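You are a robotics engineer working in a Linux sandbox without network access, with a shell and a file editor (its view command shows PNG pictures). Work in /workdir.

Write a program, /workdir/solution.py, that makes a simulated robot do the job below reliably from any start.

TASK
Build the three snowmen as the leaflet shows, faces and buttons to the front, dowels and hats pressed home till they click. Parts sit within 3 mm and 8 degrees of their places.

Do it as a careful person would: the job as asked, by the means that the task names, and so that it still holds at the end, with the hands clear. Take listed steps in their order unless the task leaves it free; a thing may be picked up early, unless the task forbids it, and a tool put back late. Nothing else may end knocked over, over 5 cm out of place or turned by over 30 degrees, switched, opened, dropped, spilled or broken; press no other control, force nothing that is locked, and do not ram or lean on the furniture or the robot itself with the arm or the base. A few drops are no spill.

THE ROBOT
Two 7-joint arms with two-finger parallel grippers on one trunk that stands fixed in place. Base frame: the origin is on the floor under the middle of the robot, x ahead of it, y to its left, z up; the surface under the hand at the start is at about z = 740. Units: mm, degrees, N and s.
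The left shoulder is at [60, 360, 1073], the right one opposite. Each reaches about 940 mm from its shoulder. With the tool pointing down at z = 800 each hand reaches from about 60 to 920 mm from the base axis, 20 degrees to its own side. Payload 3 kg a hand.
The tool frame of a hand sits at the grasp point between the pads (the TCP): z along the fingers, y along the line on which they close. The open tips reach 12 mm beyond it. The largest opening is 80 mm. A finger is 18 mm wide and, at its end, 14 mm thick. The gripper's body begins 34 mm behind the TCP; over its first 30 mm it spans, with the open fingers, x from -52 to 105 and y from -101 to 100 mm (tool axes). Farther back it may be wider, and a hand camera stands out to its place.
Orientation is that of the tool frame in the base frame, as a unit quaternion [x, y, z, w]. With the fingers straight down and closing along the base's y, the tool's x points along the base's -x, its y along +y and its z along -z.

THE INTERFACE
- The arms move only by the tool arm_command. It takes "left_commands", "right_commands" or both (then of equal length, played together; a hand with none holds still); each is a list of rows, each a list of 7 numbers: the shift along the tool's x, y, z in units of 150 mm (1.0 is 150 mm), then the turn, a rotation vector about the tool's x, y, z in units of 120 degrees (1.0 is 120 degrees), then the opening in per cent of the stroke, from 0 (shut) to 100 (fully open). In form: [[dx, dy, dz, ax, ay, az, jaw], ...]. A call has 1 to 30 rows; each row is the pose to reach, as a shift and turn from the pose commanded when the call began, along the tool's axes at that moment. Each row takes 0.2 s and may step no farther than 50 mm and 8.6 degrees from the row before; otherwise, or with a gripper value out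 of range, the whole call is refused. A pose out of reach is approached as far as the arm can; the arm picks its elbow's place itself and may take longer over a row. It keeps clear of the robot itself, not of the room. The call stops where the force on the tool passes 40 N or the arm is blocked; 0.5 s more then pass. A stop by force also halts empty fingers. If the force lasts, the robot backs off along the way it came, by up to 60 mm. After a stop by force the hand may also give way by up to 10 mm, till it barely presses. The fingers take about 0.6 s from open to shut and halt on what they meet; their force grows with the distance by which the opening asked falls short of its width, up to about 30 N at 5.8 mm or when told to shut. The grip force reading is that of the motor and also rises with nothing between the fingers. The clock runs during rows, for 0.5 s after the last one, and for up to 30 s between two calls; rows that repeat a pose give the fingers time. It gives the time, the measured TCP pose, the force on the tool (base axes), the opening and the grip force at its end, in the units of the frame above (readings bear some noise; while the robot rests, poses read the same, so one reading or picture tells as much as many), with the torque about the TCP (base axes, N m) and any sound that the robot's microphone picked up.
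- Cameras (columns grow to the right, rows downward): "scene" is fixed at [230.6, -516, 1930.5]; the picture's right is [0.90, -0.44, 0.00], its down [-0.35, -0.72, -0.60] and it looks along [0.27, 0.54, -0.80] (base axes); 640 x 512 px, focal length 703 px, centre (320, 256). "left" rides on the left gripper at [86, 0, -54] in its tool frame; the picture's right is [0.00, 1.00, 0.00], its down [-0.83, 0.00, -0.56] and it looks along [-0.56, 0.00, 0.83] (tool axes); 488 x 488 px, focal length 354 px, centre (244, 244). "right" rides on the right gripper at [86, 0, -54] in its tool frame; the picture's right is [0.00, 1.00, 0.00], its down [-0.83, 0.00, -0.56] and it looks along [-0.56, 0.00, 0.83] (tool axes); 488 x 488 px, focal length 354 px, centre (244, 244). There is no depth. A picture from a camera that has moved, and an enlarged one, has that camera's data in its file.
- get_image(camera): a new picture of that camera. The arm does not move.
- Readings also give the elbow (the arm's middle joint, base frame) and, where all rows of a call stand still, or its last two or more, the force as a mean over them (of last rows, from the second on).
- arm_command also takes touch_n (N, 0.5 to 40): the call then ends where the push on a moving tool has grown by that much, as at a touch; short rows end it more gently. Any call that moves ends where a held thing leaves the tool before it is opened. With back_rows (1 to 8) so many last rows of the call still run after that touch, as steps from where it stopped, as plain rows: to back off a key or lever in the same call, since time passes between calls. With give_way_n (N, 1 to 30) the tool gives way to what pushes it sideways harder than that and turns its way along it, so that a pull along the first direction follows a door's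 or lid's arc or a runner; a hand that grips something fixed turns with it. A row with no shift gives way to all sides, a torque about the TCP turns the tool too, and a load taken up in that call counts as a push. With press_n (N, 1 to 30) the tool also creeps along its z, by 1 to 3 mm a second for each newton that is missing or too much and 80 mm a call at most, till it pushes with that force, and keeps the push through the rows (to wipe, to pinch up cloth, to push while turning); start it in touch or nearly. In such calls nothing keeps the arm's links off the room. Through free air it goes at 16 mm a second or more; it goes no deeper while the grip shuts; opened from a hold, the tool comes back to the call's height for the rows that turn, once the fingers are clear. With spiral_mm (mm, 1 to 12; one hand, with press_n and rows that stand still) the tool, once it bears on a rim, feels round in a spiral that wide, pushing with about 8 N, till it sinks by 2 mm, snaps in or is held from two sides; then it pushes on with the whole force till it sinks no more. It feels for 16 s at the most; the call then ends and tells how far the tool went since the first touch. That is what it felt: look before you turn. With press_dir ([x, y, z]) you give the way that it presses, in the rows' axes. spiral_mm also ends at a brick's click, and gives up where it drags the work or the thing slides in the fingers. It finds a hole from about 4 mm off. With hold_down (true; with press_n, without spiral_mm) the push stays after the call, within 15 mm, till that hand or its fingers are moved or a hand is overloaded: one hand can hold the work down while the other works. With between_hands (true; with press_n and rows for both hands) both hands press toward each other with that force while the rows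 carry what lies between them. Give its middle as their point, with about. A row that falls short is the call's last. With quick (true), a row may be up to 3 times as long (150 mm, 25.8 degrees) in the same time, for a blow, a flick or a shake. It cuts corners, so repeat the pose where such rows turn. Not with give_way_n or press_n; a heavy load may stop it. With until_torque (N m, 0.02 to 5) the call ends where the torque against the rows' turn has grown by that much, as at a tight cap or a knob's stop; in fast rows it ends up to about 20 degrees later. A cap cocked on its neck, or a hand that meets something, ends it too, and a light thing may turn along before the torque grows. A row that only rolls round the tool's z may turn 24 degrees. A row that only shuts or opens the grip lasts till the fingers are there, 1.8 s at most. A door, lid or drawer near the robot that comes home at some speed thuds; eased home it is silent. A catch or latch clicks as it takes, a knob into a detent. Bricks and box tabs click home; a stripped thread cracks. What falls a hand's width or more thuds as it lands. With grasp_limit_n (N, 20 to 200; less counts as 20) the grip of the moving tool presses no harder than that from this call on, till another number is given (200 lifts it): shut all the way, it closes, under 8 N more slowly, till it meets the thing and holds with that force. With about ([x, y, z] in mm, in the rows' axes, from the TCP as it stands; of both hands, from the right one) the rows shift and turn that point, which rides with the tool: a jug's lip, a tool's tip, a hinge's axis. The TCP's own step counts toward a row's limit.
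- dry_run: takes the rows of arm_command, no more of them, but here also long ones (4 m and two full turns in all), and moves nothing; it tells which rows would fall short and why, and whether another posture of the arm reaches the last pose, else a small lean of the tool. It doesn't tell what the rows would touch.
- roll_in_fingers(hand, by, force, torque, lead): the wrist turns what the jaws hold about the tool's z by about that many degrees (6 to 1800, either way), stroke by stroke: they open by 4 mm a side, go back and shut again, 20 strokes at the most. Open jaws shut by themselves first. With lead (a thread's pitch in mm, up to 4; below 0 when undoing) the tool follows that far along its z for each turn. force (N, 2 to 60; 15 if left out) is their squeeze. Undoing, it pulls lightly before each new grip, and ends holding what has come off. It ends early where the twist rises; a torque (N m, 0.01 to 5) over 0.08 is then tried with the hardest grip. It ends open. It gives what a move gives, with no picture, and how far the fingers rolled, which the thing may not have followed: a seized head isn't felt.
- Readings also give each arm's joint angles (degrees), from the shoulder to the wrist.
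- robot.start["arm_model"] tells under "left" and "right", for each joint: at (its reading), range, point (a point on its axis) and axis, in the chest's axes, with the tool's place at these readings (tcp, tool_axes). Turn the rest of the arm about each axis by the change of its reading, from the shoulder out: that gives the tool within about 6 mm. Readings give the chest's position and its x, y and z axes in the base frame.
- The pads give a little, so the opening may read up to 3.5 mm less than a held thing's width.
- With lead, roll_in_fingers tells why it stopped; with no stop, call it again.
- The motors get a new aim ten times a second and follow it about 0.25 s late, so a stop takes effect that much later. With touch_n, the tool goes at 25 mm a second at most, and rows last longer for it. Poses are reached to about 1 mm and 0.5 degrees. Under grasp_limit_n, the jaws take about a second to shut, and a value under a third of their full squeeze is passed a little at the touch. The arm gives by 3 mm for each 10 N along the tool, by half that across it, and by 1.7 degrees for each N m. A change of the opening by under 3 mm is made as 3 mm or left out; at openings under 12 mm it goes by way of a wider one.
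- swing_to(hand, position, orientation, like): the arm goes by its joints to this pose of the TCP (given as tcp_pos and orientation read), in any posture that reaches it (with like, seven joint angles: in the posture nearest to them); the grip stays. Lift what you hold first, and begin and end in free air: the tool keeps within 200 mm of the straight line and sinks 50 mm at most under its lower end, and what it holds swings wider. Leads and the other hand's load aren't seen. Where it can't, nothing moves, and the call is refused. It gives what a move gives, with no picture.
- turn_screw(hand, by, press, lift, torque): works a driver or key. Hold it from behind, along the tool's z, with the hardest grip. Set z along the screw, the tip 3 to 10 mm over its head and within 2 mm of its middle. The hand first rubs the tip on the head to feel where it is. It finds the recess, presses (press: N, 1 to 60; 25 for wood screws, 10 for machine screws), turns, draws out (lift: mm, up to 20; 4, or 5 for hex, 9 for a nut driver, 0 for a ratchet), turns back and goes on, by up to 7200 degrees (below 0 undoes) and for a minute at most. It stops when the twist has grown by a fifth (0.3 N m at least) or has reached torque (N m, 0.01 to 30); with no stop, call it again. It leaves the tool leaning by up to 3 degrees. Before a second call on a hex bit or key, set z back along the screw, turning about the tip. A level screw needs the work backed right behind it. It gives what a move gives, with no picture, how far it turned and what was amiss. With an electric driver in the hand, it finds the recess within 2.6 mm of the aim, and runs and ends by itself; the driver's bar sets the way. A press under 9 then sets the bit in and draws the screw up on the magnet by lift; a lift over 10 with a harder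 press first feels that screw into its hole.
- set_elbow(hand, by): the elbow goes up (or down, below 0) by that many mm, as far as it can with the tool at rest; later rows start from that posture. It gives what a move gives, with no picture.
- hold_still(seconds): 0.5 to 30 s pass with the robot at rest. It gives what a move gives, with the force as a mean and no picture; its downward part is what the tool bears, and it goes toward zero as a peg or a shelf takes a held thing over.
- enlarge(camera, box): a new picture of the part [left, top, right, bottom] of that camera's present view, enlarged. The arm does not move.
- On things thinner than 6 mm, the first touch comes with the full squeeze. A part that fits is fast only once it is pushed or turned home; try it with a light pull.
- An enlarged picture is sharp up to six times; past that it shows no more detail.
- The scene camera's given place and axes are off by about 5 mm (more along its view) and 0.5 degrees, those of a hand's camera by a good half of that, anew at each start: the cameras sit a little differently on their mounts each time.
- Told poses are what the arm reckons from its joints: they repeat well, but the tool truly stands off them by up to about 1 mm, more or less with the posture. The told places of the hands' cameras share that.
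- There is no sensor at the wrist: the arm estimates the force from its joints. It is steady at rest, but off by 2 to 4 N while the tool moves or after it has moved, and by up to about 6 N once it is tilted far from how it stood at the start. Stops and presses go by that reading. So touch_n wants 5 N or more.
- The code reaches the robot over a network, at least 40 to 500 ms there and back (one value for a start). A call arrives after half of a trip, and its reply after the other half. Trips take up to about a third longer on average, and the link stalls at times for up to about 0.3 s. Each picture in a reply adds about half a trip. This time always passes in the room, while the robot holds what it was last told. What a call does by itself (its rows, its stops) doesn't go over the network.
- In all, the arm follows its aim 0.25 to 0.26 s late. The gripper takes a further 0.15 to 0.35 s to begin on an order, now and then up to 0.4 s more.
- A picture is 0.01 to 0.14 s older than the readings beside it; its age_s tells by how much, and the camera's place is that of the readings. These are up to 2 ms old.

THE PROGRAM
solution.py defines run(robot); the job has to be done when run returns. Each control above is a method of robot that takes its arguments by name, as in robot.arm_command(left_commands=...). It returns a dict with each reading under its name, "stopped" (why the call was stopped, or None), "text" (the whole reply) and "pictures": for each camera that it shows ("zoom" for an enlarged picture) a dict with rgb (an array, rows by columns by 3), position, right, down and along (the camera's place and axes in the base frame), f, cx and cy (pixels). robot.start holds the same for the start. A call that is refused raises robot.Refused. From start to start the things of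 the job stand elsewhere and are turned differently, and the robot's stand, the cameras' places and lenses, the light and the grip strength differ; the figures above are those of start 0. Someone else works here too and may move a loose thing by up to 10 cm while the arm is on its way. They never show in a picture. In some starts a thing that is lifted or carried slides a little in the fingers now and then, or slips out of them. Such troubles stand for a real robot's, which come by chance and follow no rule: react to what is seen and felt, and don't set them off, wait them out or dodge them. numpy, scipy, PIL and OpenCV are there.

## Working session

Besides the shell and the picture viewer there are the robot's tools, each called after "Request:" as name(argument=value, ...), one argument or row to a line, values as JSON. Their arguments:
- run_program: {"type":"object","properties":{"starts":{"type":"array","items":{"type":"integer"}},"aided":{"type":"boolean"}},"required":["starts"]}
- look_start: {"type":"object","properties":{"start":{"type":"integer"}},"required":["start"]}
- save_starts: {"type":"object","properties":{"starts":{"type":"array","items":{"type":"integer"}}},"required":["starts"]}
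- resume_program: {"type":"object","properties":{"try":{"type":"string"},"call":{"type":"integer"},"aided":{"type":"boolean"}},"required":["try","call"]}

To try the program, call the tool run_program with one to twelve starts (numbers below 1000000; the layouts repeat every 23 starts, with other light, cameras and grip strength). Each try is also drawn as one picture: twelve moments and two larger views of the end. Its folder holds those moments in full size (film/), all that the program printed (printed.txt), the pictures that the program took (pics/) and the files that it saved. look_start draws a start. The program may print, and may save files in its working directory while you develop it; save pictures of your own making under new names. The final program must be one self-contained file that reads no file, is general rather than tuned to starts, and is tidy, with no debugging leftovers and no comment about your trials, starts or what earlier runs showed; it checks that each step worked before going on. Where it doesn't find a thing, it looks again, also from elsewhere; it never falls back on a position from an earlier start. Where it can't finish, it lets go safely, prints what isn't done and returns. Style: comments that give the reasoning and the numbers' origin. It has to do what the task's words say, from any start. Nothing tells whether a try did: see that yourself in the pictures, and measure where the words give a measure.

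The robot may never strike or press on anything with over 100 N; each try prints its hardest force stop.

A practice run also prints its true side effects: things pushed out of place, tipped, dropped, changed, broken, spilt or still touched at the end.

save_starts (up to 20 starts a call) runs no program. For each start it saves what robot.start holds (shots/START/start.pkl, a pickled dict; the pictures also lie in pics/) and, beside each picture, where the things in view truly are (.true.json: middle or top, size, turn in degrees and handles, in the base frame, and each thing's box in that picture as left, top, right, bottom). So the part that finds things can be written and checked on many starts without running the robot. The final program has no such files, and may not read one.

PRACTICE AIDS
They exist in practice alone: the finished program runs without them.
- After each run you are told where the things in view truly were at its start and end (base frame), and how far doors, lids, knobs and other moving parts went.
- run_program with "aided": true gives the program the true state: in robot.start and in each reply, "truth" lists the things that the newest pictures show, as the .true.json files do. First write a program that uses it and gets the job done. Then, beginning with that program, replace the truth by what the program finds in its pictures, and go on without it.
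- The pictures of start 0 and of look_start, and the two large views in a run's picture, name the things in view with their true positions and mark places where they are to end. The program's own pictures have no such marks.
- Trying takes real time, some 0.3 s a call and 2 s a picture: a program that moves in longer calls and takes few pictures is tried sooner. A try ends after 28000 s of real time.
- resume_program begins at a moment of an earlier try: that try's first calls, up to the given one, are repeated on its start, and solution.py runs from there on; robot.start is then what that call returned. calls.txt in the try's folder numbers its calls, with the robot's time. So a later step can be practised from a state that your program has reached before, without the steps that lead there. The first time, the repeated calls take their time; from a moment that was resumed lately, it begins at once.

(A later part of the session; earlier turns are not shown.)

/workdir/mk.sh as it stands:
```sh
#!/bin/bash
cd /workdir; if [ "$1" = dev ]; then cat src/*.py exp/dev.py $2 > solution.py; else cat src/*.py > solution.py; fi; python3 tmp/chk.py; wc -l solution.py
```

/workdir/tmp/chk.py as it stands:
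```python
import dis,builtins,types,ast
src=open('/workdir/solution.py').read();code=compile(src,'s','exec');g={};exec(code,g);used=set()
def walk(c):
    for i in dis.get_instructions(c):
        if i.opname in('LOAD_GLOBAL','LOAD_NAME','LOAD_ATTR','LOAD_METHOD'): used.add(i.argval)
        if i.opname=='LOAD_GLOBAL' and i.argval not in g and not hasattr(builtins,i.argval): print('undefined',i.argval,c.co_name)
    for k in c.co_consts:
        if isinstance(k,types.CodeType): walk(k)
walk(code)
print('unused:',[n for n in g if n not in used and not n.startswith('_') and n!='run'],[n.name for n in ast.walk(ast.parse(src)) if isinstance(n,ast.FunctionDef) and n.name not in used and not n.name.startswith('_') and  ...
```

```bash
cd /workdir && sed -n 285,358p src/h_job.py && diff -r src src_022 && echo same
```

```text
        # One picture shows distance badly, so the hold is trusted unless a slid one fits clearly better.
        best = fitted([0.6 if play else 0.2] * 3)
        if play:
            up_at_pick = arm.R @ arm.pick.R[2]
            ups = [Z, up_at_pick] if angle(up_at_pick, Z) > 15 else [Z]
            may_be_tipped = shape.kind in ('scarf', 'hat') and best.support < 0.6
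            starts = product(ups, (0, 6, -6), (-14, -7, 0, 7, 14) if may_be_tipped else [0])
            slid = max((fitted((play, play, 6), *start) for start in starts), key=lambda result: result.support)
            best = slid if slid.support > best.support + 0.1 else best
        if best.support < 0.3:
            return
        R = best.R
        if shape.is_bead:
            axis, clear = find_hole([view], best.p, shape.radius, R[:, 2], 16)
            # The grasp itself is truer than this measure, unless the bead has turned by some degrees.
            if clear > 0.5 and angle(axis, R[:, 2]) > 3:
                R = align(R[:, 2], axis) @ R
        thing.p, thing.R = best.p, R
        arm.hold = (thing.p - arm.p) @ arm.R, arm.R.T @ R

    def release(self, arm, gap, rise):
        thing, arm.held = arm.held, None
        arm.line(arm.p, jaw=gap)        # aiming where it is takes the push off before the fingers open
        arm.line(arm.aim[0] + rise * Z, jaw=WIDEST)
        return thing

    def set_down(self, arm, gap):
        """Puts the held part on a spot that a picture shows to be free."""
        bench, thing = self.bench, arm.held
        for _ in range(4):
            choice = self.approach(arm, on_the_table, gap)
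            p, R, view = thing.p + choice.p - arm.p, thing.R, arm.view()
            p[2] = bench.ground(p) + thing.shape.stand(R)
            self.gauge_hold(arm, view)
            observe(bench, view, thing)
            room = between(carried(thing.shape.balls, p, R)[None], bench.balls([thing]))[0]
            if room > 5 and bench.hand_room(choice.p[None], choice.R[None], gap, [thing])[0] > 0:
                above = arm.holding(p + choice.rise * Z, R)
                arm.line(*above)
                arm.feel(*arm.holding(p - 0.7 * Z, R))
                # A part slides in the fingers by some 15 mm at most. Stopped higher, it has met an unseen one.
                if thing.p[2] < p[2] + 18 or arm.has_lost():
                    break
                arm.line(*above)
                bench.things.append(Thing(SHAPES['ball', 'red'], p, np.eye(3)))
        else:
            raise Trouble('no spot on the table is free')
        thing.p, self.focus = np.append(thing.p[:2], p[2]), p
        self.release(arm, gap, choice.rise)
        thing.hint, thing.expected = thing.R[:, 0], thing.R if thing.oriented else None
        thing.examined, thing.pixel, thing.moves = False, np.inf, thing.moves + 1

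    # ---- building

    def sight_guide(self, arm, play):
        """Measures the part in the fingers and what it goes onto in one picture, so that the camera's errors cancel.

        Returns the mouth of the socket or the tip of the dowel, and the direction of the way in.
        """
        bench, thing = self.bench, arm.held
        colour = thing.shape.colour
        view = arm.view()
        self.gauge_hold(arm, view, play)
        if thing.shape.kind == 'dowel':
            arm.line(*arm.holding(bench.socket(colour) + (10 - thing.shape.low) * Z, upright(thing.R)))
            view = arm.view(bench.socket(colour) + 5 * Z, 24)
            self.gauge_hold(arm, view, 0)
            view.hide(bench.balls())
            ring = find_socket(view, colour, bench.socket(colour))
            # Where the fingers hide the ring, its place from the calibration has to do.
            return ring.p if ring.support > 0.4 else bench.socket(colour), Z
        # The scarf has the tip's colour and lies behind it, so the two are measured as one.
        stack = bench.stack(colour)
        dowel, pieces = stack[0], stack[0].shape.pieces[1:]
same
```

```bash
cd /workdir && cat src/c_world.py && sed -n 1,422p src/e_find.py | grep -n "def \|class "
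```

```text
# ---------------------------------------------------------------- the bench, and what may collide

class Box:
    """A box from its x, y and z ranges, turned by `lean` degrees about y through its middle."""

    def __init__(self, x, y, z, lean=0.0):
        ranges = np.array([x, y, z], float)
        self.middle, self.half, self.axes = ranges.mean(axis=1), np.abs(np.diff(ranges)[:, 0]) / 2, turn(Y, lean)

    def distance(self, points):
        """Distance of points from the box; below zero inside it."""
        beyond = np.abs((points - self.middle) @ self.axes) - self.half
        outside = np.maximum(beyond, 0)
        return np.sqrt(np.einsum('...i,...i', outside, outside)) + np.minimum(beyond.max(axis=-1), 0)

    def entry(self, origin, rays, grown=0.0):
        """How far along each ray from the origin the box begins; inf where the ray passes it."""
        start, rays = (origin - self.middle) @ self.axes, rays @ self.axes + 1e-9
        a, b = (-self.half - grown - start) / rays, (self.half + grown - start) / rays
        near, far = np.minimum(a, b).max(axis=-1), np.maximum(a, b).min(axis=-1)
        return np.where((near < far) & (near > 0), near, np.inf)

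    def grid(self, spacing=np.inf):
        """Its corners, and points along its edges."""
        ticks = [np.linspace(-1, 1, 2 + int(2 * half / spacing)) for half in self.half]
        points = np.stack(np.meshgrid(*ticks), axis=-1).reshape(-1, 3)
        return self.middle + (points[(np.abs(points) == 1).sum(axis=1) >= 2] * self.half) @ self.axes.T


# The fixed furniture, measured in pictures from the middle of the snowmen's base (x back, y left).
TABLE_TOP, BOARD_TOP, BASE_TOP = 740.0, 749.0, 770.0
SURFACES = [Box((-1000, 1000), (-1500, 1500), (0, TABLE_TOP)),
            Box((-113, 210), (-440, 440), (0, BOARD_TOP)),
            Box((-40, 40), (-133, 137), (0, BASE_TOP)),
            *(Box((137, 153), (y - 8, y + 8), (0, 756)) for y in (-70, 0, 70))]  # the scarves' stands
RACK_TOP, RACK_FLOOR, RACK_HOLES = 772.0, 753.0, (-379.5, -319.5, -259.5)
RACK = Box((127, 163), (-407, -231), (0, RACK_TOP))
DOOR = Box((-358, 433), (-828, -757), (0, 2100))      # it stands open along the table's right end
OBSTACLES = [RACK, DOOR,
             Box((-53, 53), (98, 135), (0, 759)),                             # stops round the base
             Box((-53, 53), (-131, -96), (0, 759)),
             Box((-21, 21), (-146, 150), (0, 759)),
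             Box((-1000, 1000), (524, 900), (0, 2500)),                       # left wall
             Box((433, 900), (-1500, 1500), (0, 2500)),                       # back wall
             Box((-325, -180), (-872, -696), (960, 1080)),                    # the door's levers
             Box((303, 363), (-292, 135), (712, 1012), lean=28.7),            # leaflet
             Box((265, 500), (-1500, 300), (1020, 1115)),                     # chalk shelf
             Box((-700, 60), (425, 600), (1255, 1350)),                       # coat pegs
             Box((225, 430), (265, 465), (0, 775)),                           # crumpled cloth
             Box((235, 400), (325, 410), (0, 805)),
             Box((262, 400), (305, 430), (0, 848)),
             Box((-20, 430), (-900, -455), (0, 790))]                         # towel
TABLE_RANGE = np.array([(-375, 430), (-620, 520)])

# The hand in its tool frame: the spans that the robot tells, refined from pictures.
HAND = [Box((-20.5, 20.5), (-101, 101), (-56, -34)), Box((-26, 26), (-101, 101), (-80, -56)),
        Box((-32, 32), (-104, 101), (-107, -80)), Box((-45, 45), (-45, 45), (-160, -107)),
        Box((-32, 32), (-104, 84), (-145, -107)), Box((-52, -20), (-16, 16), (-80, -44)),
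        Box((81, 105), (-13, 13), (-76, -52), lean=-34),                      # camera
        Box((28, 84), (-5, 5), (-86.5, -76.5), lean=-22)]                     # its stalk
HAND_POINTS = np.vstack([box.grid(30) for box in HAND])
CAMERA_PLACE, CAMERA_LEAN = np.array([86.0, 0, -54]), 34.2
WIDEST = 80.0
TRUNK = np.array([(0, 0, z, 70.0) for z in range(700, 1300, 50)])


def fingers(gap):
    """The two fingertips and the two finger bodies at that opening."""
    return [Box(x, side * (gap / 2 + np.array(y)), z) for side in (-1, 1)
            for x, y, z in [((-9, 9), (0, 14), (-6, 12)), ((-10.5, 10.5), (3, 26), (-34, -6))]]


def hand_axes(azimuth, pitch, roll=0.0):
    """Tool axes with the camera's side toward `azimuth` and the fingers leaning that way by `pitch`."""
    return turn(Z, azimuth) @ turn(X, roll) @ turn(-Y, pitch) @ np.diag([1.0, -1, -1])


def carried(balls, p, R):
    """Spheres (x, y, z, radius) given in a frame, at one or many poses of that frame."""
    centres = np.asarray(p)[..., None, :] + balls[:, :3] @ np.swapaxes(R, -1, -2)
    return np.concatenate([centres, np.broadcast_to(balls[:, 3:], centres.shape[:-1] + (1,))], axis=-1)


def between(balls, others):
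    """Least distance of each set of spheres (n, m, 4) from the other spheres."""
    flat = balls.reshape(-1, 4)
    apart = cdist(flat[:, :3], others[:, :3]) - flat[:, 3:] - others[:, 3]
    return apart.reshape(len(balls), -1).min(axis=1, initial=FAR)


FAR = 60.0      # clearances beyond this are of no interest


class Thing:
    """A part on the bench. Till a bead's spots are seen, its shape is a guess by size and its turn is open."""

    def __init__(self, shape, p, R):
        self.shape, self.p, self.R = shape, p, R
        self.named = self.oriented = not shape.is_bead
        self.built = self.clicked = False
        self.pixel = np.inf         # pixel size (mm) of the finest picture that has placed it
        self.hint = None            # the way its face seemed to look in a distant picture
        self.expected = None        # the orientation in which the hand has set it down
        self.examined = False       # whether it has been looked at closely where it now lies
        self.moves = 0              # how often it has been set down anew
        self.hemmed_in = False      # whether a search for a free grasp has failed on it before

    def is_standing_dowel(self):
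        return self.shape.kind == 'dowel' and self.R[2, 2] > 0.95

    def balls(self):
        return carried(self.shape.balls if self.oriented else self.shape.balls[:1], self.p, self.R)


class Bench:
    """Where the base and the parts are."""

    def __init__(self):
        self.origin, self.axes = np.zeros(3), np.eye(3)
        self.things = []

    def local(self, points):
        return (points - self.origin) @ self.axes

    def point(self, x, y, z):
        return self.origin + self.axes @ np.array([x, y, z], float)

    def socket(self, colour):
        return self.point(0, SOCKET_ALONG[colour], BASE_TOP)

    def ground(self, points):
        """Height of the surface under the points."""
        xy = self.local(points)[..., :2]
        return np.max([(box.middle[2] + box.half[2]) * (np.abs(xy - box.middle[:2]) < box.half[:2]).all(axis=-1)
                       for box in SURFACES], axis=0)

    def on_table(self, points):
        xy = self.local(points)[..., :2]
        return ((xy > TABLE_RANGE[:, 0]) & (xy < TABLE_RANGE[:, 1])).all(axis=-1)

    def seat(self, shape):
        """The pose that the leaflet gives a part; a bead's face looks to the base's front."""
        below = [SHAPES[kind, shape.colour] for kind in STEPS[1:STEPS.index(shape.kind)]]
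        foot = -SOCKET_DEPTH if shape.kind == 'dowel' else sum(part.high - part.low for part in below)
        return self.socket(shape.colour) + (foot - shape.low) * Z, self.axes @ turn(Z, 180)

    def known(self, shape):
        return next((thing for thing in self.things if thing.named and thing.shape is shape), None)

    def stack(self, colour):
        """The parts that a snowman has so far, in the leaflet's order."""
        return sorted((thing for thing in self.things if thing.built and thing.shape.colour == colour),
                      key=lambda thing: STEPS.index(thing.shape.kind))

    def engaged(self, thing, depth=2.0):
        """Whether a part is on its dowel, or a dowel in its socket, by that many mm at least."""
        shape, seat = thing.shape, self.seat(thing.shape)[0]
        mouth = BASE_TOP if shape.kind == 'dowel' else BASE_TOP - SOCKET_DEPTH + DOWEL_LENGTH[shape.colour]
        return np.linalg.norm((thing.p - seat)[:2]) < 7 and seat[2] - 8 < thing.p[2] < mouth - shape.low - depth

    def balls(self, skip=()):
        return np.vstack([np.zeros((0, 4))] + [thing.balls() for thing in self.things if thing not in skip])

    def room(self, balls, boxes=SURFACES + OBSTACLES):
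        """Least distance of each set of spheres (n, m, 4) from the furniture."""
        centres, radii = self.local(balls[..., :3]), balls[..., 3]
        middles = centres.mean(axis=1)
        extent = (np.linalg.norm(centres - middles[:, None], axis=2) + radii).max(axis=1)
        least = np.full(len(balls), FAR)
        for box in boxes:
            near = box.distance(middles) - extent < least
            least[near] = np.minimum(least[near], (box.distance(centres[near]) - radii[near]).min(axis=1))
        return least

    def hand_room(self, p, R, gap, skip=()):
        """Least distance of the hand, at each pose, from the furniture and the parts."""
        boxes = HAND + fingers(gap)
        points = np.vstack([HAND_POINTS] + [box.grid(10) for box in boxes[len(HAND):]])
        least = self.room(carried(np.column_stack([points, np.zeros(len(points))]), p, R))
        balls = self.balls(skip)
        pose, ball = np.nonzero(cdist(p - 55 * R[:, :, 2], balls[:, :3]) - balls[:, 3] < 140 + least[:, None])
        local = np.einsum('ni,nij->nj', balls[ball, :3] - p[pose], R[pose])
        np.minimum.at(least, pose, np.min([box.distance(local) for box in boxes], axis=0) - balls[ball, 3])
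        return least
8:def find_base(view):
24:def find_socket(view, colour, near, reach=4.0):
28:def calibrate(views, bench):
40:    def misses(x):
54:def white_in(views, bench):
62:def open_table(view, bench):
80:def resting(bench, view, uv, stand):
90:def size_up(bench, views, p, radius, reach):
104:def discover_beads(bench, view, free):
125:def refit(bench, thing, views, reach=4.0):
139:def band_shows(thing, views):
148:def likeliest(bench, view, options):
163:def discover_standing_dowels(bench, view, _):
175:def patches_of(view, shape, free):
182:def discover_upright(bench, view, free):
191:def observe(bench, view, held=None):
232:def in_sight(bench, eye, point):
238:def patches_on(view, thing, material, border):
247:def spots_on(view, thing, material, least_facing):
255:def find_hole(views, p, radius, axis=None, spread=8.0):
257:    def clearness(axes, step):
286:def read_marks(views, thing, shapes, axis, head_start=0.0, materials=COLOURS + ('black', 'orange')):
318:def centred(view, thing):
327:def read_bead(bench, views, thing, shapes):
364:def triangulate(bench, views, material, p):
381:def laid(bench, shape, p, R):
389:def read_part(bench, views, shapes, near):
```

```bash
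cd /workdir && sed -n 56,232p src/e_find.py
```

```text
    x, y = grid((-95, -80, -65, 65, 80, 95), np.arange(-150, 150, 6))
    points = bench.origin + np.column_stack([x, y, BOARD_TOP + 0 * x]) @ bench.axes.T
    board = np.median(np.vstack([sample(view.rgb, view.project(points))[view.shows(points)] for view in views]), axis=0)
    return NEUTRAL * board / board[1] / BOARD_TINT


def open_table(view, bench):
    """Pixels that show the table, and no furniture, robot, painted ring or known part."""
    columns, rows = np.meshgrid(*(np.arange(1.5, size, 4) for size in view.size))
    uv = np.stack([columns, rows], axis=-1)
    rays, ground = view.ray(uv), view.at_height(uv, TABLE_TOP + 10)
    free = bench.on_table(ground) & (rays[..., 2] < -LEAST_DIP)
    for box in OBSTACLES:
        if box.middle[2] + box.half[2] > RACK_TOP:
            entry = box.entry(bench.local(view.eye), rays @ bench.axes, grown=6)
            free &= entry > np.linalg.norm(ground - view.eye, axis=-1)
    free = cv2.resize(free.astype(np.uint8), view.size.tolist(), interpolation=cv2.INTER_NEAREST)
    balls = np.vstack([bench.balls()] + [(*bench.socket(colour), SOCKET_RING) for colour in COLOURS]) + (0, 0, 0, 2.5)
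    view.discs(free, balls, np.zeros(len(balls)))
    for thing in bench.things:
        view.paint(free, thing.p + thing.shape.points @ thing.R.T, 0)
    return (free > 0) & (view.robot == 0)


def resting(bench, view, uv, stand):
    """Where an origin seen at that pixel is, if it stands so high over a surface; one place for each surface."""
    places = []
    for top in sorted({box.middle[2] + box.half[2] for box in SURFACES}):
        place = view.at_height(uv, top + stand)
        if bench.on_table(place) and bench.ground(place) <= top and (bench.ground(place + circle(7, 6)) == top).any():
            places.append(place)
    return places


def size_up(bench, views, p, radius, reach):
    """The bead whose size suits a round outline near p, with its place on the surface under it."""
    uv, found = views[0].project(p), []
    for shape in sorted(BEAD_SHAPES, key=lambda shape: abs(shape.radius - radius))[:1]:
        for place in resting(bench, views[0], uv, 0.93 * shape.radius):
            for _ in range(2):
                result = fit(shape.pieces, place, np.eye(3), views, reach, (20, 20, 1.5), swell_slack=5)
                measured = shape.radius + result.swell
                before, shape = shape, min(BEAD_SHAPES, key=lambda shape: abs(shape.radius - measured))
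                place = views[0].at_height(views[0].project(result.p), place[2] + shape.radius - before.radius)
            found.append((result.support, shape, result.p))
    return max(found, key=lambda entry: entry[0], default=(0, None, None))


def discover_beads(bench, view, free):
    white = ((view.share['white'] > 0.5) & (view.share['hat'] < 0.5) & free).astype(np.uint8)
    filled = np.zeros_like(white)
    cv2.drawContours(filled, cv2.findContours(cv2.morphologyEx(white, cv2.MORPH_OPEN, np.ones((5, 5))),
                                              cv2.RETR_EXTERNAL, cv2.CHAIN_APPROX_SIMPLE)[0], -1, 1, -1)
    depth = cv2.distanceTransform(filled, cv2.DIST_L2, 5)
    for _ in range(14):
        _, pixels, _, uv = cv2.minMaxLoc(depth)
        if pixels < 5:
            return
        cv2.circle(depth, uv, int(1.6 * pixels), 0, -1)
        place = view.at_height(uv, TABLE_TOP + 25)
        radius = pixels * view.pixel(place) * (view.ray(uv) @ view.axes[:, 2]) ** 0.3
        if radius > 6:
            support, shape, p = size_up(bench, [view], place, radius + 1, 6)
            if support > 0.5:
                shown, alike = view.match(shape.pieces, p, np.eye(3))
                if shown > 0.6 and alike > 0.6:
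                    yield Thing(shape, p, np.eye(3))


def refit(bench, thing, views, reach=4.0):
    """A fit with the freedom that the part has where it is: on its surface, or about a dowel's foot."""
    shape, flat = thing.shape, abs(thing.R[2, 2]) > 0.999
    if thing.is_standing_dowel():
        play = 0.3 if thing.built else 1.5
        return fit(shape.pieces, thing.p, thing.R, views, reach, (play, play, 0.7), tilt_slack=2, pivot=shape.low)
    if bench.engaged(thing):
        return fit(shape.pieces, thing.p, thing.R, views, reach, (0.7, 0.7, 1.2))
    sink = thing.p[2] - bench.ground(thing.p) - shape.stand(thing.R)
    p, play = (thing.p - sink * Z, 0.4) if flat and thing.oriented and abs(sink) < 3 else (thing.p, 1.2)
    return fit(shape.pieces, p, thing.R, views, reach, (20, 20, play if shape.is_bead else 0.3),
               tilt_slack=0.01 if flat or shape.is_bead else 0.3, swell_slack=0.3 if thing.named else 1.0)


def band_shows(thing, views):
    """Only the band tells whose hat it is; from above it hardly shows."""
    band = []
    for view in views:
        pieces, labels, _ = view.draw(thing.shape.pieces, thing.p, thing.R)
        band += list(view.share[thing.shape.colour][labels == 1 + pieces.index(thing.shape.pieces[1])])
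    return sum(band) > max(25, 0.4 * len(band))


def likeliest(bench, view, options):
    """That of the guessed parts which the picture bears out best once it is fitted, if any."""
    options.sort(key=lambda thing: -view.match(thing.shape.pieces, thing.p, thing.R)[1])
    best, most = None, 0.0
    for thing in options[:8]:
        thing.p, thing.R, support, swell = refit(bench, thing, [view], 5)
        shown, alike = view.match(thing.shape.pieces, thing.p, thing.R)
        score = support + alike - abs(swell) / 4
        if shown > 0.7 and support > 0.5 and alike > 0.45 and score > most:
            best, most = thing, score
    if best and best.shape.kind == 'hat':
        best.named = band_shows(best, [view])
    return best


def discover_standing_dowels(bench, view, _):
    """Dowels stand in the rack's holes, or loose in a socket."""
    feet = [bench.point(RACK.middle[0], y, RACK_FLOOR) for y in RACK_HOLES]
    feet += [bench.socket(colour) - SOCKET_DEPTH / 2 * Z for colour in COLOURS]
    for colour in COLOURS:
        dowel = SHAPES['dowel', colour]
        tips = [(view.at_height(blob.mean(axis=0), foot[2] - dowel.low), foot)
                for blob in view.blobs(colour) for foot in feet]
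        yield likeliest(bench, view, [Thing(dowel, tip, align(Z, tip - foot))
                                      for tip, foot in tips if np.linalg.norm((tip - foot)[:2]) < 14])


def patches_of(view, shape, free):
    """Middles (pixels) of the free patches that have about the size and the colour of a scarf, hat or dowel's tip."""
    blobs = [(blob.mean(axis=0), len(blob)) for blob in view.blobs(shape.pieces[-1].material, free)]
    least = 200 if shape.kind == 'hat' else 50
    return [uv for uv, count in blobs if least < count * view.pixel(view.at_height(uv, BASE_TOP)) ** 2 < 2500]


def discover_upright(bench, view, free):
    """Hats and scarves that stand as they came."""
    for shapes in [[SHAPES['hat', colour] for colour in COLOURS]] + [[SHAPES['scarf', colour]] for colour in COLOURS]:
        for uv in patches_of(view, shapes[0], free):
            yield likeliest(bench, view, [Thing(shape, place - (shape.low + shape.high) / 2 * Z, np.eye(3))
                                          for shape in shapes
                                          for place in resting(bench, view, uv, (shape.high - shape.low) / 2)])


def observe(bench, view, held=None):
    """Brings the bench up to date with a whole picture: drops what is gone, and adds what is new."""
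    certain = [thing for thing in bench.things
               if thing is held or thing.built or thing.named and bench.engaged(thing)]
    for thing in [thing for thing in bench.things if thing not in certain]:
        view.hide(bench.balls([thing]))
        shown, alike = view.match(thing.shape.pieces, thing.p, thing.R)
        pixel = view.pixel(thing.p)
        glancing = unit(thing.p - view.eye)[2] > -LEAST_DIP and not thing.is_standing_dowel()
        if shown < 0.6 or glancing or not in_sight(bench, view.eye, thing.p):
            continue
        result = refit(bench, thing, [view])
        if thing.shape.is_bead and not (thing.named or thing.examined) and result.support < 0.7:
            # One that was partly hidden when it was first seen may have been taken for a smaller one.
            support, shape, p = size_up(bench, [view], thing.p, thing.shape.radius + 4, 7)
            if support > max(0.7, result.support + 0.1):
                thing.shape, thing.p, result = shape, p, result._replace(p=p, support=support)
        moved = np.linalg.norm(result.p - thing.p) > 4 + 2 * max(pixel, min(thing.pixel, 2))
        if alike < 0.35 or moved and result.support > 0.5:
            bench.things.remove(thing)
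        elif result.support > 0.5:
            certain.append(thing)
            if pixel < 1.3 * thing.pixel or np.linalg.norm(result.p - thing.p) > 2 + 2 * pixel:
                thing.p, thing.R, thing.pixel = result.p, result.R, pixel
    for discover in (discover_standing_dowels, discover_upright, discover_beads):
        view.hide(bench.balls())
        for thing in filter(None, discover(bench, view, open_table(view, bench))):
            balls = thing.balls()[None]
            # Parts touch at most; one that would lie inside another, or in the furniture, is a false sighting.
            if min(between(balls, bench.balls())[0], bench.room(balls, OBSTACLES[1:])[0] + 6) > -4:
                twin = [other for other in bench.things if other.shape is thing.shape and thing.named and other.named]
                if not any(other in certain or other.pixel < view.pixel(thing.p) / 2 for other in twin):
                    bench.things = [other for other in bench.things if other not in twin] + [thing]
                    thing.pixel = view.pixel(thing.p)
    for thing in bench.things:
        if not thing.oriented and thing.hint is None:
            view.hide(bench.balls([thing]))
            spots = [spot for colour in COLOURS + ('orange',) for spot in spots_on(view, thing, colour, 0.1)]
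            thing.hint = unit(np.mean(spots, axis=0)) if spots else None


def in_sight(bench, eye, point):
```

```bash
cd /workdir && cat src/g_plan.py
```

```text
# ---------------------------------------------------------------- choosing a grasp

# Where on the pads (tool x, y, z) a part may be held: their middle, or nearer the tips to keep those off the table.
PAD_SPOTS = np.array([(0, 0, 3), (0, 0, 6), (-3.5, 0, 6.5), (3.5, 0, 6.5), (0, 0, 8.5), (-5, 0, 9), (5, 0, 9),
                      (-6, 0, 9.8), (6, 0, 9.8)])
TALLEST_TIP = BASE_TOP - SOCKET_DEPTH + max(DOWEL_LENGTH.values())
HOVER = 55.0        # from this high over a part on the table the open fingers clear all beads
ASIDE = 32.0        # a held part this far beside its destination leaves the camera a free view of it


class Holds(namedtuple('Holds', 'p R toll')):
    """Poses of a part in the tool frame, and a toll for each. All tolls and costs are reckoned in seconds."""

    def take(self, rows):
        return Holds(self.p[rows], self.R[rows], self.toll[rows])


def holds_on(thing, level, height, width, cramped):
    """Ways to close the fingers on a part at that height; for a bead, those from above it in orientation `level`.

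    In a cramped place it may also be taken with the very tips, and a bead with the hand leaning farther to its side.
    """
    shape = thing.shape
    if shape.is_bead:
        pitches, rolls, spots = (-36, -24, -12, 0, 12, 24, 33, 39, 45, 51, 57), (0, -9, 9), PAD_SPOTS[:4]
        if cramped:
            pitches, rolls, spots = pitches + (-33, -30, -27, -18, 48, 54, 61), (0, -7, 7, -14, 14), PAD_SPOTS[1:]
        R = np.swapaxes(hand_axes(*grid(np.arange(5, 360, 10), pitches, rolls)), 1, 2) @ level
        R = R[np.abs(R[:, 1, 2]) < 0.72]           # not on the flat ends
    else:
        R, spots = turn(Y, np.arange(0, 360, 6)), PAD_SPOTS
        if cramped and shape.kind != 'dowel':
            spots = np.vstack([spots, [(x, 0, z) for x in (-6, -3, 0, 3, 6) for z in (12, 14.5)]])
    spot, i = grid(range(len(spots)), range(len(R)))
    p, R = spots[spot] - height * R[i, :, 2], R[i]
    toll = np.sum((spots[spot] - PAD_SPOTS[0]) ** 2, axis=1) / 12 + abs(height) / 10
    if shape.is_bead and thing.oriented:
        # A pad that closes on a button would push the bead askew. So would one that closes on an edge
        # between its twelve facets, which lie round its waist at 15, 45, ... degrees from the face.
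        edgewise = np.abs(np.degrees(np.arctan2(R[:, 1, 1], R[:, 1, 0])) % 30 - 15)
        toll += 0.6 * edgewise + 15 * np.abs(R[:, 1, 2]).clip(0, 0.2)
        toll += 4 * (np.abs(R[:, 1] @ unit([place for _, place in shape.marks]).T).max(axis=1) > 0.92)
    # What stands out beyond the pads, a nose or a brim, has to pass the fingers, and a dowel's end the palm.
    balls = carried(shape.balls if thing.oriented else shape.balls[:1], p, R)
    proud = np.abs(balls[..., 1]) + balls[..., 3] > width / 2 + 0.5
    room = np.min([box.distance(balls[..., :3]) for box in fingers(width)], axis=0) - balls[..., 3]
    palm = HAND[0].distance(balls[..., :3]) - balls[..., 3]
    return Holds(p, R, toll).take(~(proud & (room < 1.5) | (palm < 0.5)).any(axis=1))


def awkwardness(R):
    """A toll for the tool's lean; inf where the camera or the hand's side would be lower than the fingers."""
    up = R[..., 2, :]
    pitch, roll = np.degrees(np.arctan2(up[..., 0], -up[..., 2])), np.abs(90 - angle(up, Y))
    return np.where((pitch > -39) & (pitch < 67) & (roll < 22), ((pitch - 8) / 35) ** 2 + roll / 10, np.inf)


def tightness(room):
    """A toll for a clearance (mm): none from 6 mm on, and above that of a further grasp where it is next to nil."""
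    return np.where(room > 0.2, 0.7 * np.maximum(0, 6 - room) ** 2, np.inf)


def rise_from(bench, shape, p):
    """How far a part at p has to rise to be free: on the base, till it is above all dowels."""
    if shape.kind == 'dowel' or min(np.linalg.norm((p - bench.socket(colour))[:2]) for colour in COLOURS) > 8:
        return HOVER
    return max(HOVER, TALLEST_TIP + 14 - p[2] - shape.low)


Choice = namedtuple('Choice', 'cost row p R rise posture')


class Station:
    """Tool poses at one end of a carry: a row for each hold, a column for each pose (p, R) of the part there.

    The tool comes straight down by `rise`, after a level move of `aside` mm toward its camera's side.
    """

    def __init__(self, arm, holds, p, R, gap, rise=HOVER, aside=0.0, skip=(), toll=0.0):
        self.arm, self.gap, self.rise, self.aside, self.skip = arm, gap, rise, aside, skip
        self.R = R @ np.swapaxes(holds.R, 1, 2)[:, None]
        self.p = p - np.einsum('hvij,hj->hvi', self.R, holds.p)
        self.hope = toll + awkwardness(self.R)
        for height in 0, rise:
            likely = np.isfinite(self.hope)
            self.hope[likely] += np.where(arm.reaches(self.p[likely] + height * Z, self.R[likely]), 0, np.inf)
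        likely = np.isfinite(self.hope)
        self.hope[likely] += tightness(arm.bench.hand_room(self.p[likely], self.R[likely], gap, skip))
        self.cost = np.full(self.hope.shape, np.inf)
        self.postures = np.zeros(self.hope.shape + (7,))
        self.solved = np.zeros(self.hope.shape, bool)

    def solve(self, row_toll=0.0, count=120):
        """Works out the arm's postures and the whole way down for the most promising poses not yet solved."""
        rank = np.where(self.solved, np.inf, self.hope + np.reshape(row_toll, (-1, 1)))
        chosen = np.argsort(rank, axis=None)[:min(count, np.isfinite(rank).sum())]
        at = np.unravel_index(chosen, rank.shape)
        p, R, bench = self.p[at], self.R[at], self.arm.bench
        way = [height * Z for height in np.linspace(0, self.rise, 2 + int(self.rise / 60))[1:]]
        way.append(way[-1] - self.aside * unit(R[:, :, 0] * (1, 1, 0)))
        self.postures[at], seconds = self.arm.postures(p, R, way)
        sweep = [bench.hand_room(p + shift, R, self.gap, self.skip) for shift in [9 * Z, 19 * Z, 32 * Z] + way[:-2]]
        sweep += [bench.hand_room(p + shift, R, WIDEST, self.skip) for shift in way[-2:]]
        self.cost[at] = self.hope[at] + seconds + tightness(np.min(sweep, axis=0)) / 2
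        self.solved[at] = True

    def choice(self, row):
        column = self.cost[row].argmin()
        return Choice(self.cost[row, column], row, self.p[row, column], self.R[row, column], self.rise,
                      self.postures[row, column])

    def best(self, row_toll=0.0):
        """The cheapest pose that the arm can take; its cost, which includes the row's toll, is inf if there is none."""
        for _ in range(4):
            self.solve(row_toll)
            total = self.cost.min(axis=1) + row_toll
            if np.isfinite(total.min()):
                break
        return self.choice(total.argmin())._replace(cost=total.min())


def spins(shape):
    """The turns about its axis that leave a part the same."""
    return turn(Z, [0] if shape.is_bead else np.arange(0, 360, 15))


def where_it_lies(arm, thing, holds, gap):
    R = thing.R if thing.shape.is_bead else hand_level(thing.R[:, 2])
    return Station(arm, holds, thing.p, R @ spins(thing.shape), gap, rise_from(arm.bench, thing.shape, thing.p))


def hand_level(axis):
    """An orientation with that z and a level y, so that fingers along y close level."""
    return turn(Z, np.degrees(np.arctan2(axis[1], axis[0]))) @ turn(Y, angle(axis, Z))


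def on_its_seat(arm, thing, holds, gap):
    """On the snowman, from above the dowel's tip."""
    shape = thing.shape
    p, R = arm.bench.seat(shape)
    aside = 0 if shape.kind == 'dowel' else shape.radius + ASIDE
    # A low camera would judge distances badly, and one that looks along a dowel has the fingers before the socket.
    toll = np.maximum(0, -holds.R[:, :1, 2]) * 10
    if shape.kind == 'dowel':
        toll += 6 * (holds.R[:, :1, 2] > 0.68)
    return Station(arm, holds, p, R @ spins(shape), gap, rise_from(arm.bench, shape, p), aside, [thing], toll)


def open_spots(arm, thing, count):
    """Places on the table with much room round them, near the base and the part; each with a toll."""
    bench = arm.bench
    x, y = grid(np.arange(-280, 100, 20), np.arange(-400, 440, 20))
    spots = bench.origin + np.column_stack([x, y, 0 * x]) @ bench.axes.T
    ground = bench.ground(spots[:, None] + circle(45, 8))
    spots[:, 2] = ground[:, 0]
    balls = np.column_stack([spots + 25 * Z, 0 * x])[:, None]
    room = np.min([cdist(balls[:, 0, :3], bench.balls([thing])[:, :3]).min(axis=1, initial=200)]
                  + [box.distance(bench.local(balls[:, 0, :3])) for box in OBSTACLES], axis=0)
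    # Seen from above, the arm is handiest some 450 mm from its shoulder, and as far from the trunk at least.
    handy = np.abs(np.linalg.norm((spots - arm.chain.points[1])[:, :2], axis=1) - 450)
    toll = (np.maximum(0, 130 - room) / 20) ** 2 + (handy / 100) ** 2 + np.linalg.norm(spots - thing.p, axis=1) / 300
    toll += (np.maximum(0, 480 - np.linalg.norm(spots[:, :2], axis=1)) / 30) ** 2
    toll[(np.ptp(ground, axis=1) > 0) | (room < 60)] = np.inf
    chosen, tolls = [], []
    for _ in range(count):
        chosen.append(spots[toll.argmin()])
        tolls.append(toll.min())
        toll[np.linalg.norm(spots - chosen[-1], axis=1) < 90] = np.inf
    return np.array(chosen), np.array(tolls)


def ways_to_lie(thing, holds, gap):
    """For each hold, the best way to lay the part down, a toll for what is then left to right, and the whole toll."""
    shape = thing.shape
    # A hat tips over only at some 55 degrees and a scarf at more, so let go at less they stand up again.
    rest, roll = grid(shape.rests + [14, 28, 42] * (shape.kind in ('hat', 'scarf')), (0, -20, 20, -40, 40))
    # Turned by `spin` about its axis, it leaves the hand nearest to upright.
    up = direction(0, -80) @ holds.R
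    spin = 180 - np.degrees(np.arctan2(up[:, 1], up[:, 0]))
    lying = turn(Y, rest) @ turn(Z, (spin[:, None] + roll) * (rest > 0))
    tool = lying @ np.swapaxes(holds.R, 1, 2)[:, None]
    corners = np.vstack([box.grid() for box in HAND + fingers(gap)])
    corners = corners[ConvexHull(corners).vertices] - holds.p[:, None]
    lowest = shape.stand(turn(Y, rest)) + (tool[..., 2, :] @ np.swapaxes(corners, 1, 2)).min(axis=2)
    # A further grasp takes some 30 s and rights a part by about 90 degrees.
    toll = 8 * (rest > 0) + rest / 3 + np.zeros_like(lowest)
    if shape.is_bead and thing.oriented:
        # Face down it would roll, and a nose to the side is where the next grasp needs a pad.
        _, sideways, up = np.moveaxis(lying[..., 0], -1, 0)
        toll += 25 * np.maximum(0, -up - 0.4)
        toll += (30 if shape.kind == 'head' else 5) * sideways ** 2 * np.sin(np.radians(rest))
    whole = toll + awkwardness(tool) + tightness(lowest)
    best = np.arange(len(toll)), whole.argmin(axis=1)
    return lying[best], toll[best], whole[best]


def on_the_table(arm, thing, holds, gap):
    """On an open spot, as upright as each hold allows, and turned so that the next grasp is an easy one."""
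    shape, (lying, tilt_toll, _) = thing.shape, ways_to_lie(thing, holds, gap)
    spots, spot_tolls = open_spots(arm, thing, 3)
    spot, yaw = grid(range(len(spots)), np.arange(0, 360, 15))
    # The next grasp comes aslant from the side of the face, or of the top if the part isn't upright yet.
    aslant = hand_axes(yaw + 180, 45)
    ahead = arm.postures(spots[spot] + 20 * Z, aslant, [HOVER * Z])[1]
    ahead = np.minimum(ahead - min(ahead.min(), 1e3), 25) / 2
    ahead += tightness(arm.bench.hand_room(spots[spot] + 25 * Z, aslant, WIDEST, [thing]) + 1).clip(0, 12)
    p = spots[spot] + shape.stand(lying)[:, None, None] * Z
    return Station(arm, holds, p, turn(Z, yaw) @ lying[:, None], gap, HOVER, shape.radius + ASIDE, [thing],
                   tilt_toll[:, None] + spot_tolls[spot] - spot_tolls[0] + ahead)


Plan = namedtuple('Plan', 'cost pick hold width gap destination')


def plan_carry(arm, thing, destination, cramped):
    """The best grasp that is free both where the part lies and at the destination, or None."""
    plans = []
    level = arm.bench.seat(thing.shape)[1] if destination is on_its_seat else thing.R
    for height, width in thing.shape.grips:
        holds, gap = holds_on(thing, level, height, width, cramped), width + (6 if cramped else 12)
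        if not len(holds.p):
            continue
        if destination is on_its_seat:
            hope = on_its_seat(arm, thing, holds, gap).hope.min(axis=1)
        else:
            hope = ways_to_lie(thing, holds, gap)[2]
        holds, hope = holds.take(np.isfinite(hope)), hope[np.isfinite(hope)]
        pick = where_it_lies(arm, thing, holds, gap)
        for _ in range(5):
            pick.solve(holds.toll + hope)
            so_far = holds.toll + pick.cost.min(axis=1, initial=np.inf)
            rows = np.argsort(so_far + hope)[:min(10, np.isfinite(so_far + hope).sum())]
            if len(rows):
                place = destination(arm, thing, holds.take(rows), gap).best(so_far[rows])
                row, hope[rows] = rows[place.row], np.inf
                if np.isfinite(place.cost):
                    plans.append(Plan(place.cost, pick.choice(row), holds.take(row), width, gap, destination))
                    break
        if plans:
            break
    return plans[0] if plans else None


def plan_move(arm, thing, to_seat=True):
    """Straight to its seat if that is as good as by way of the table, which costs a second grasp; or None."""
    for cramped in False, True:
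        direct = plan_carry(arm, thing, on_its_seat, cramped) if to_seat and thing.named and thing.oriented else None
        detour = 18 + 15 * thing.moves
        if direct and direct.cost < detour + 8:
            return direct
        staged = plan_carry(arm, thing, on_the_table, cramped)
        if direct or staged:
            return direct if not staged or direct and direct.cost < staged.cost + detour else staged
    return None
```

```bash
cd /workdir && ./mk.sh && md5sum solution.py
```

```text
unused: [] ['misses', 'clearness', 'fitted']
2286 solution.py
69d2f7a3a7e2339d502c7f4b423cbdad  solution.py
```

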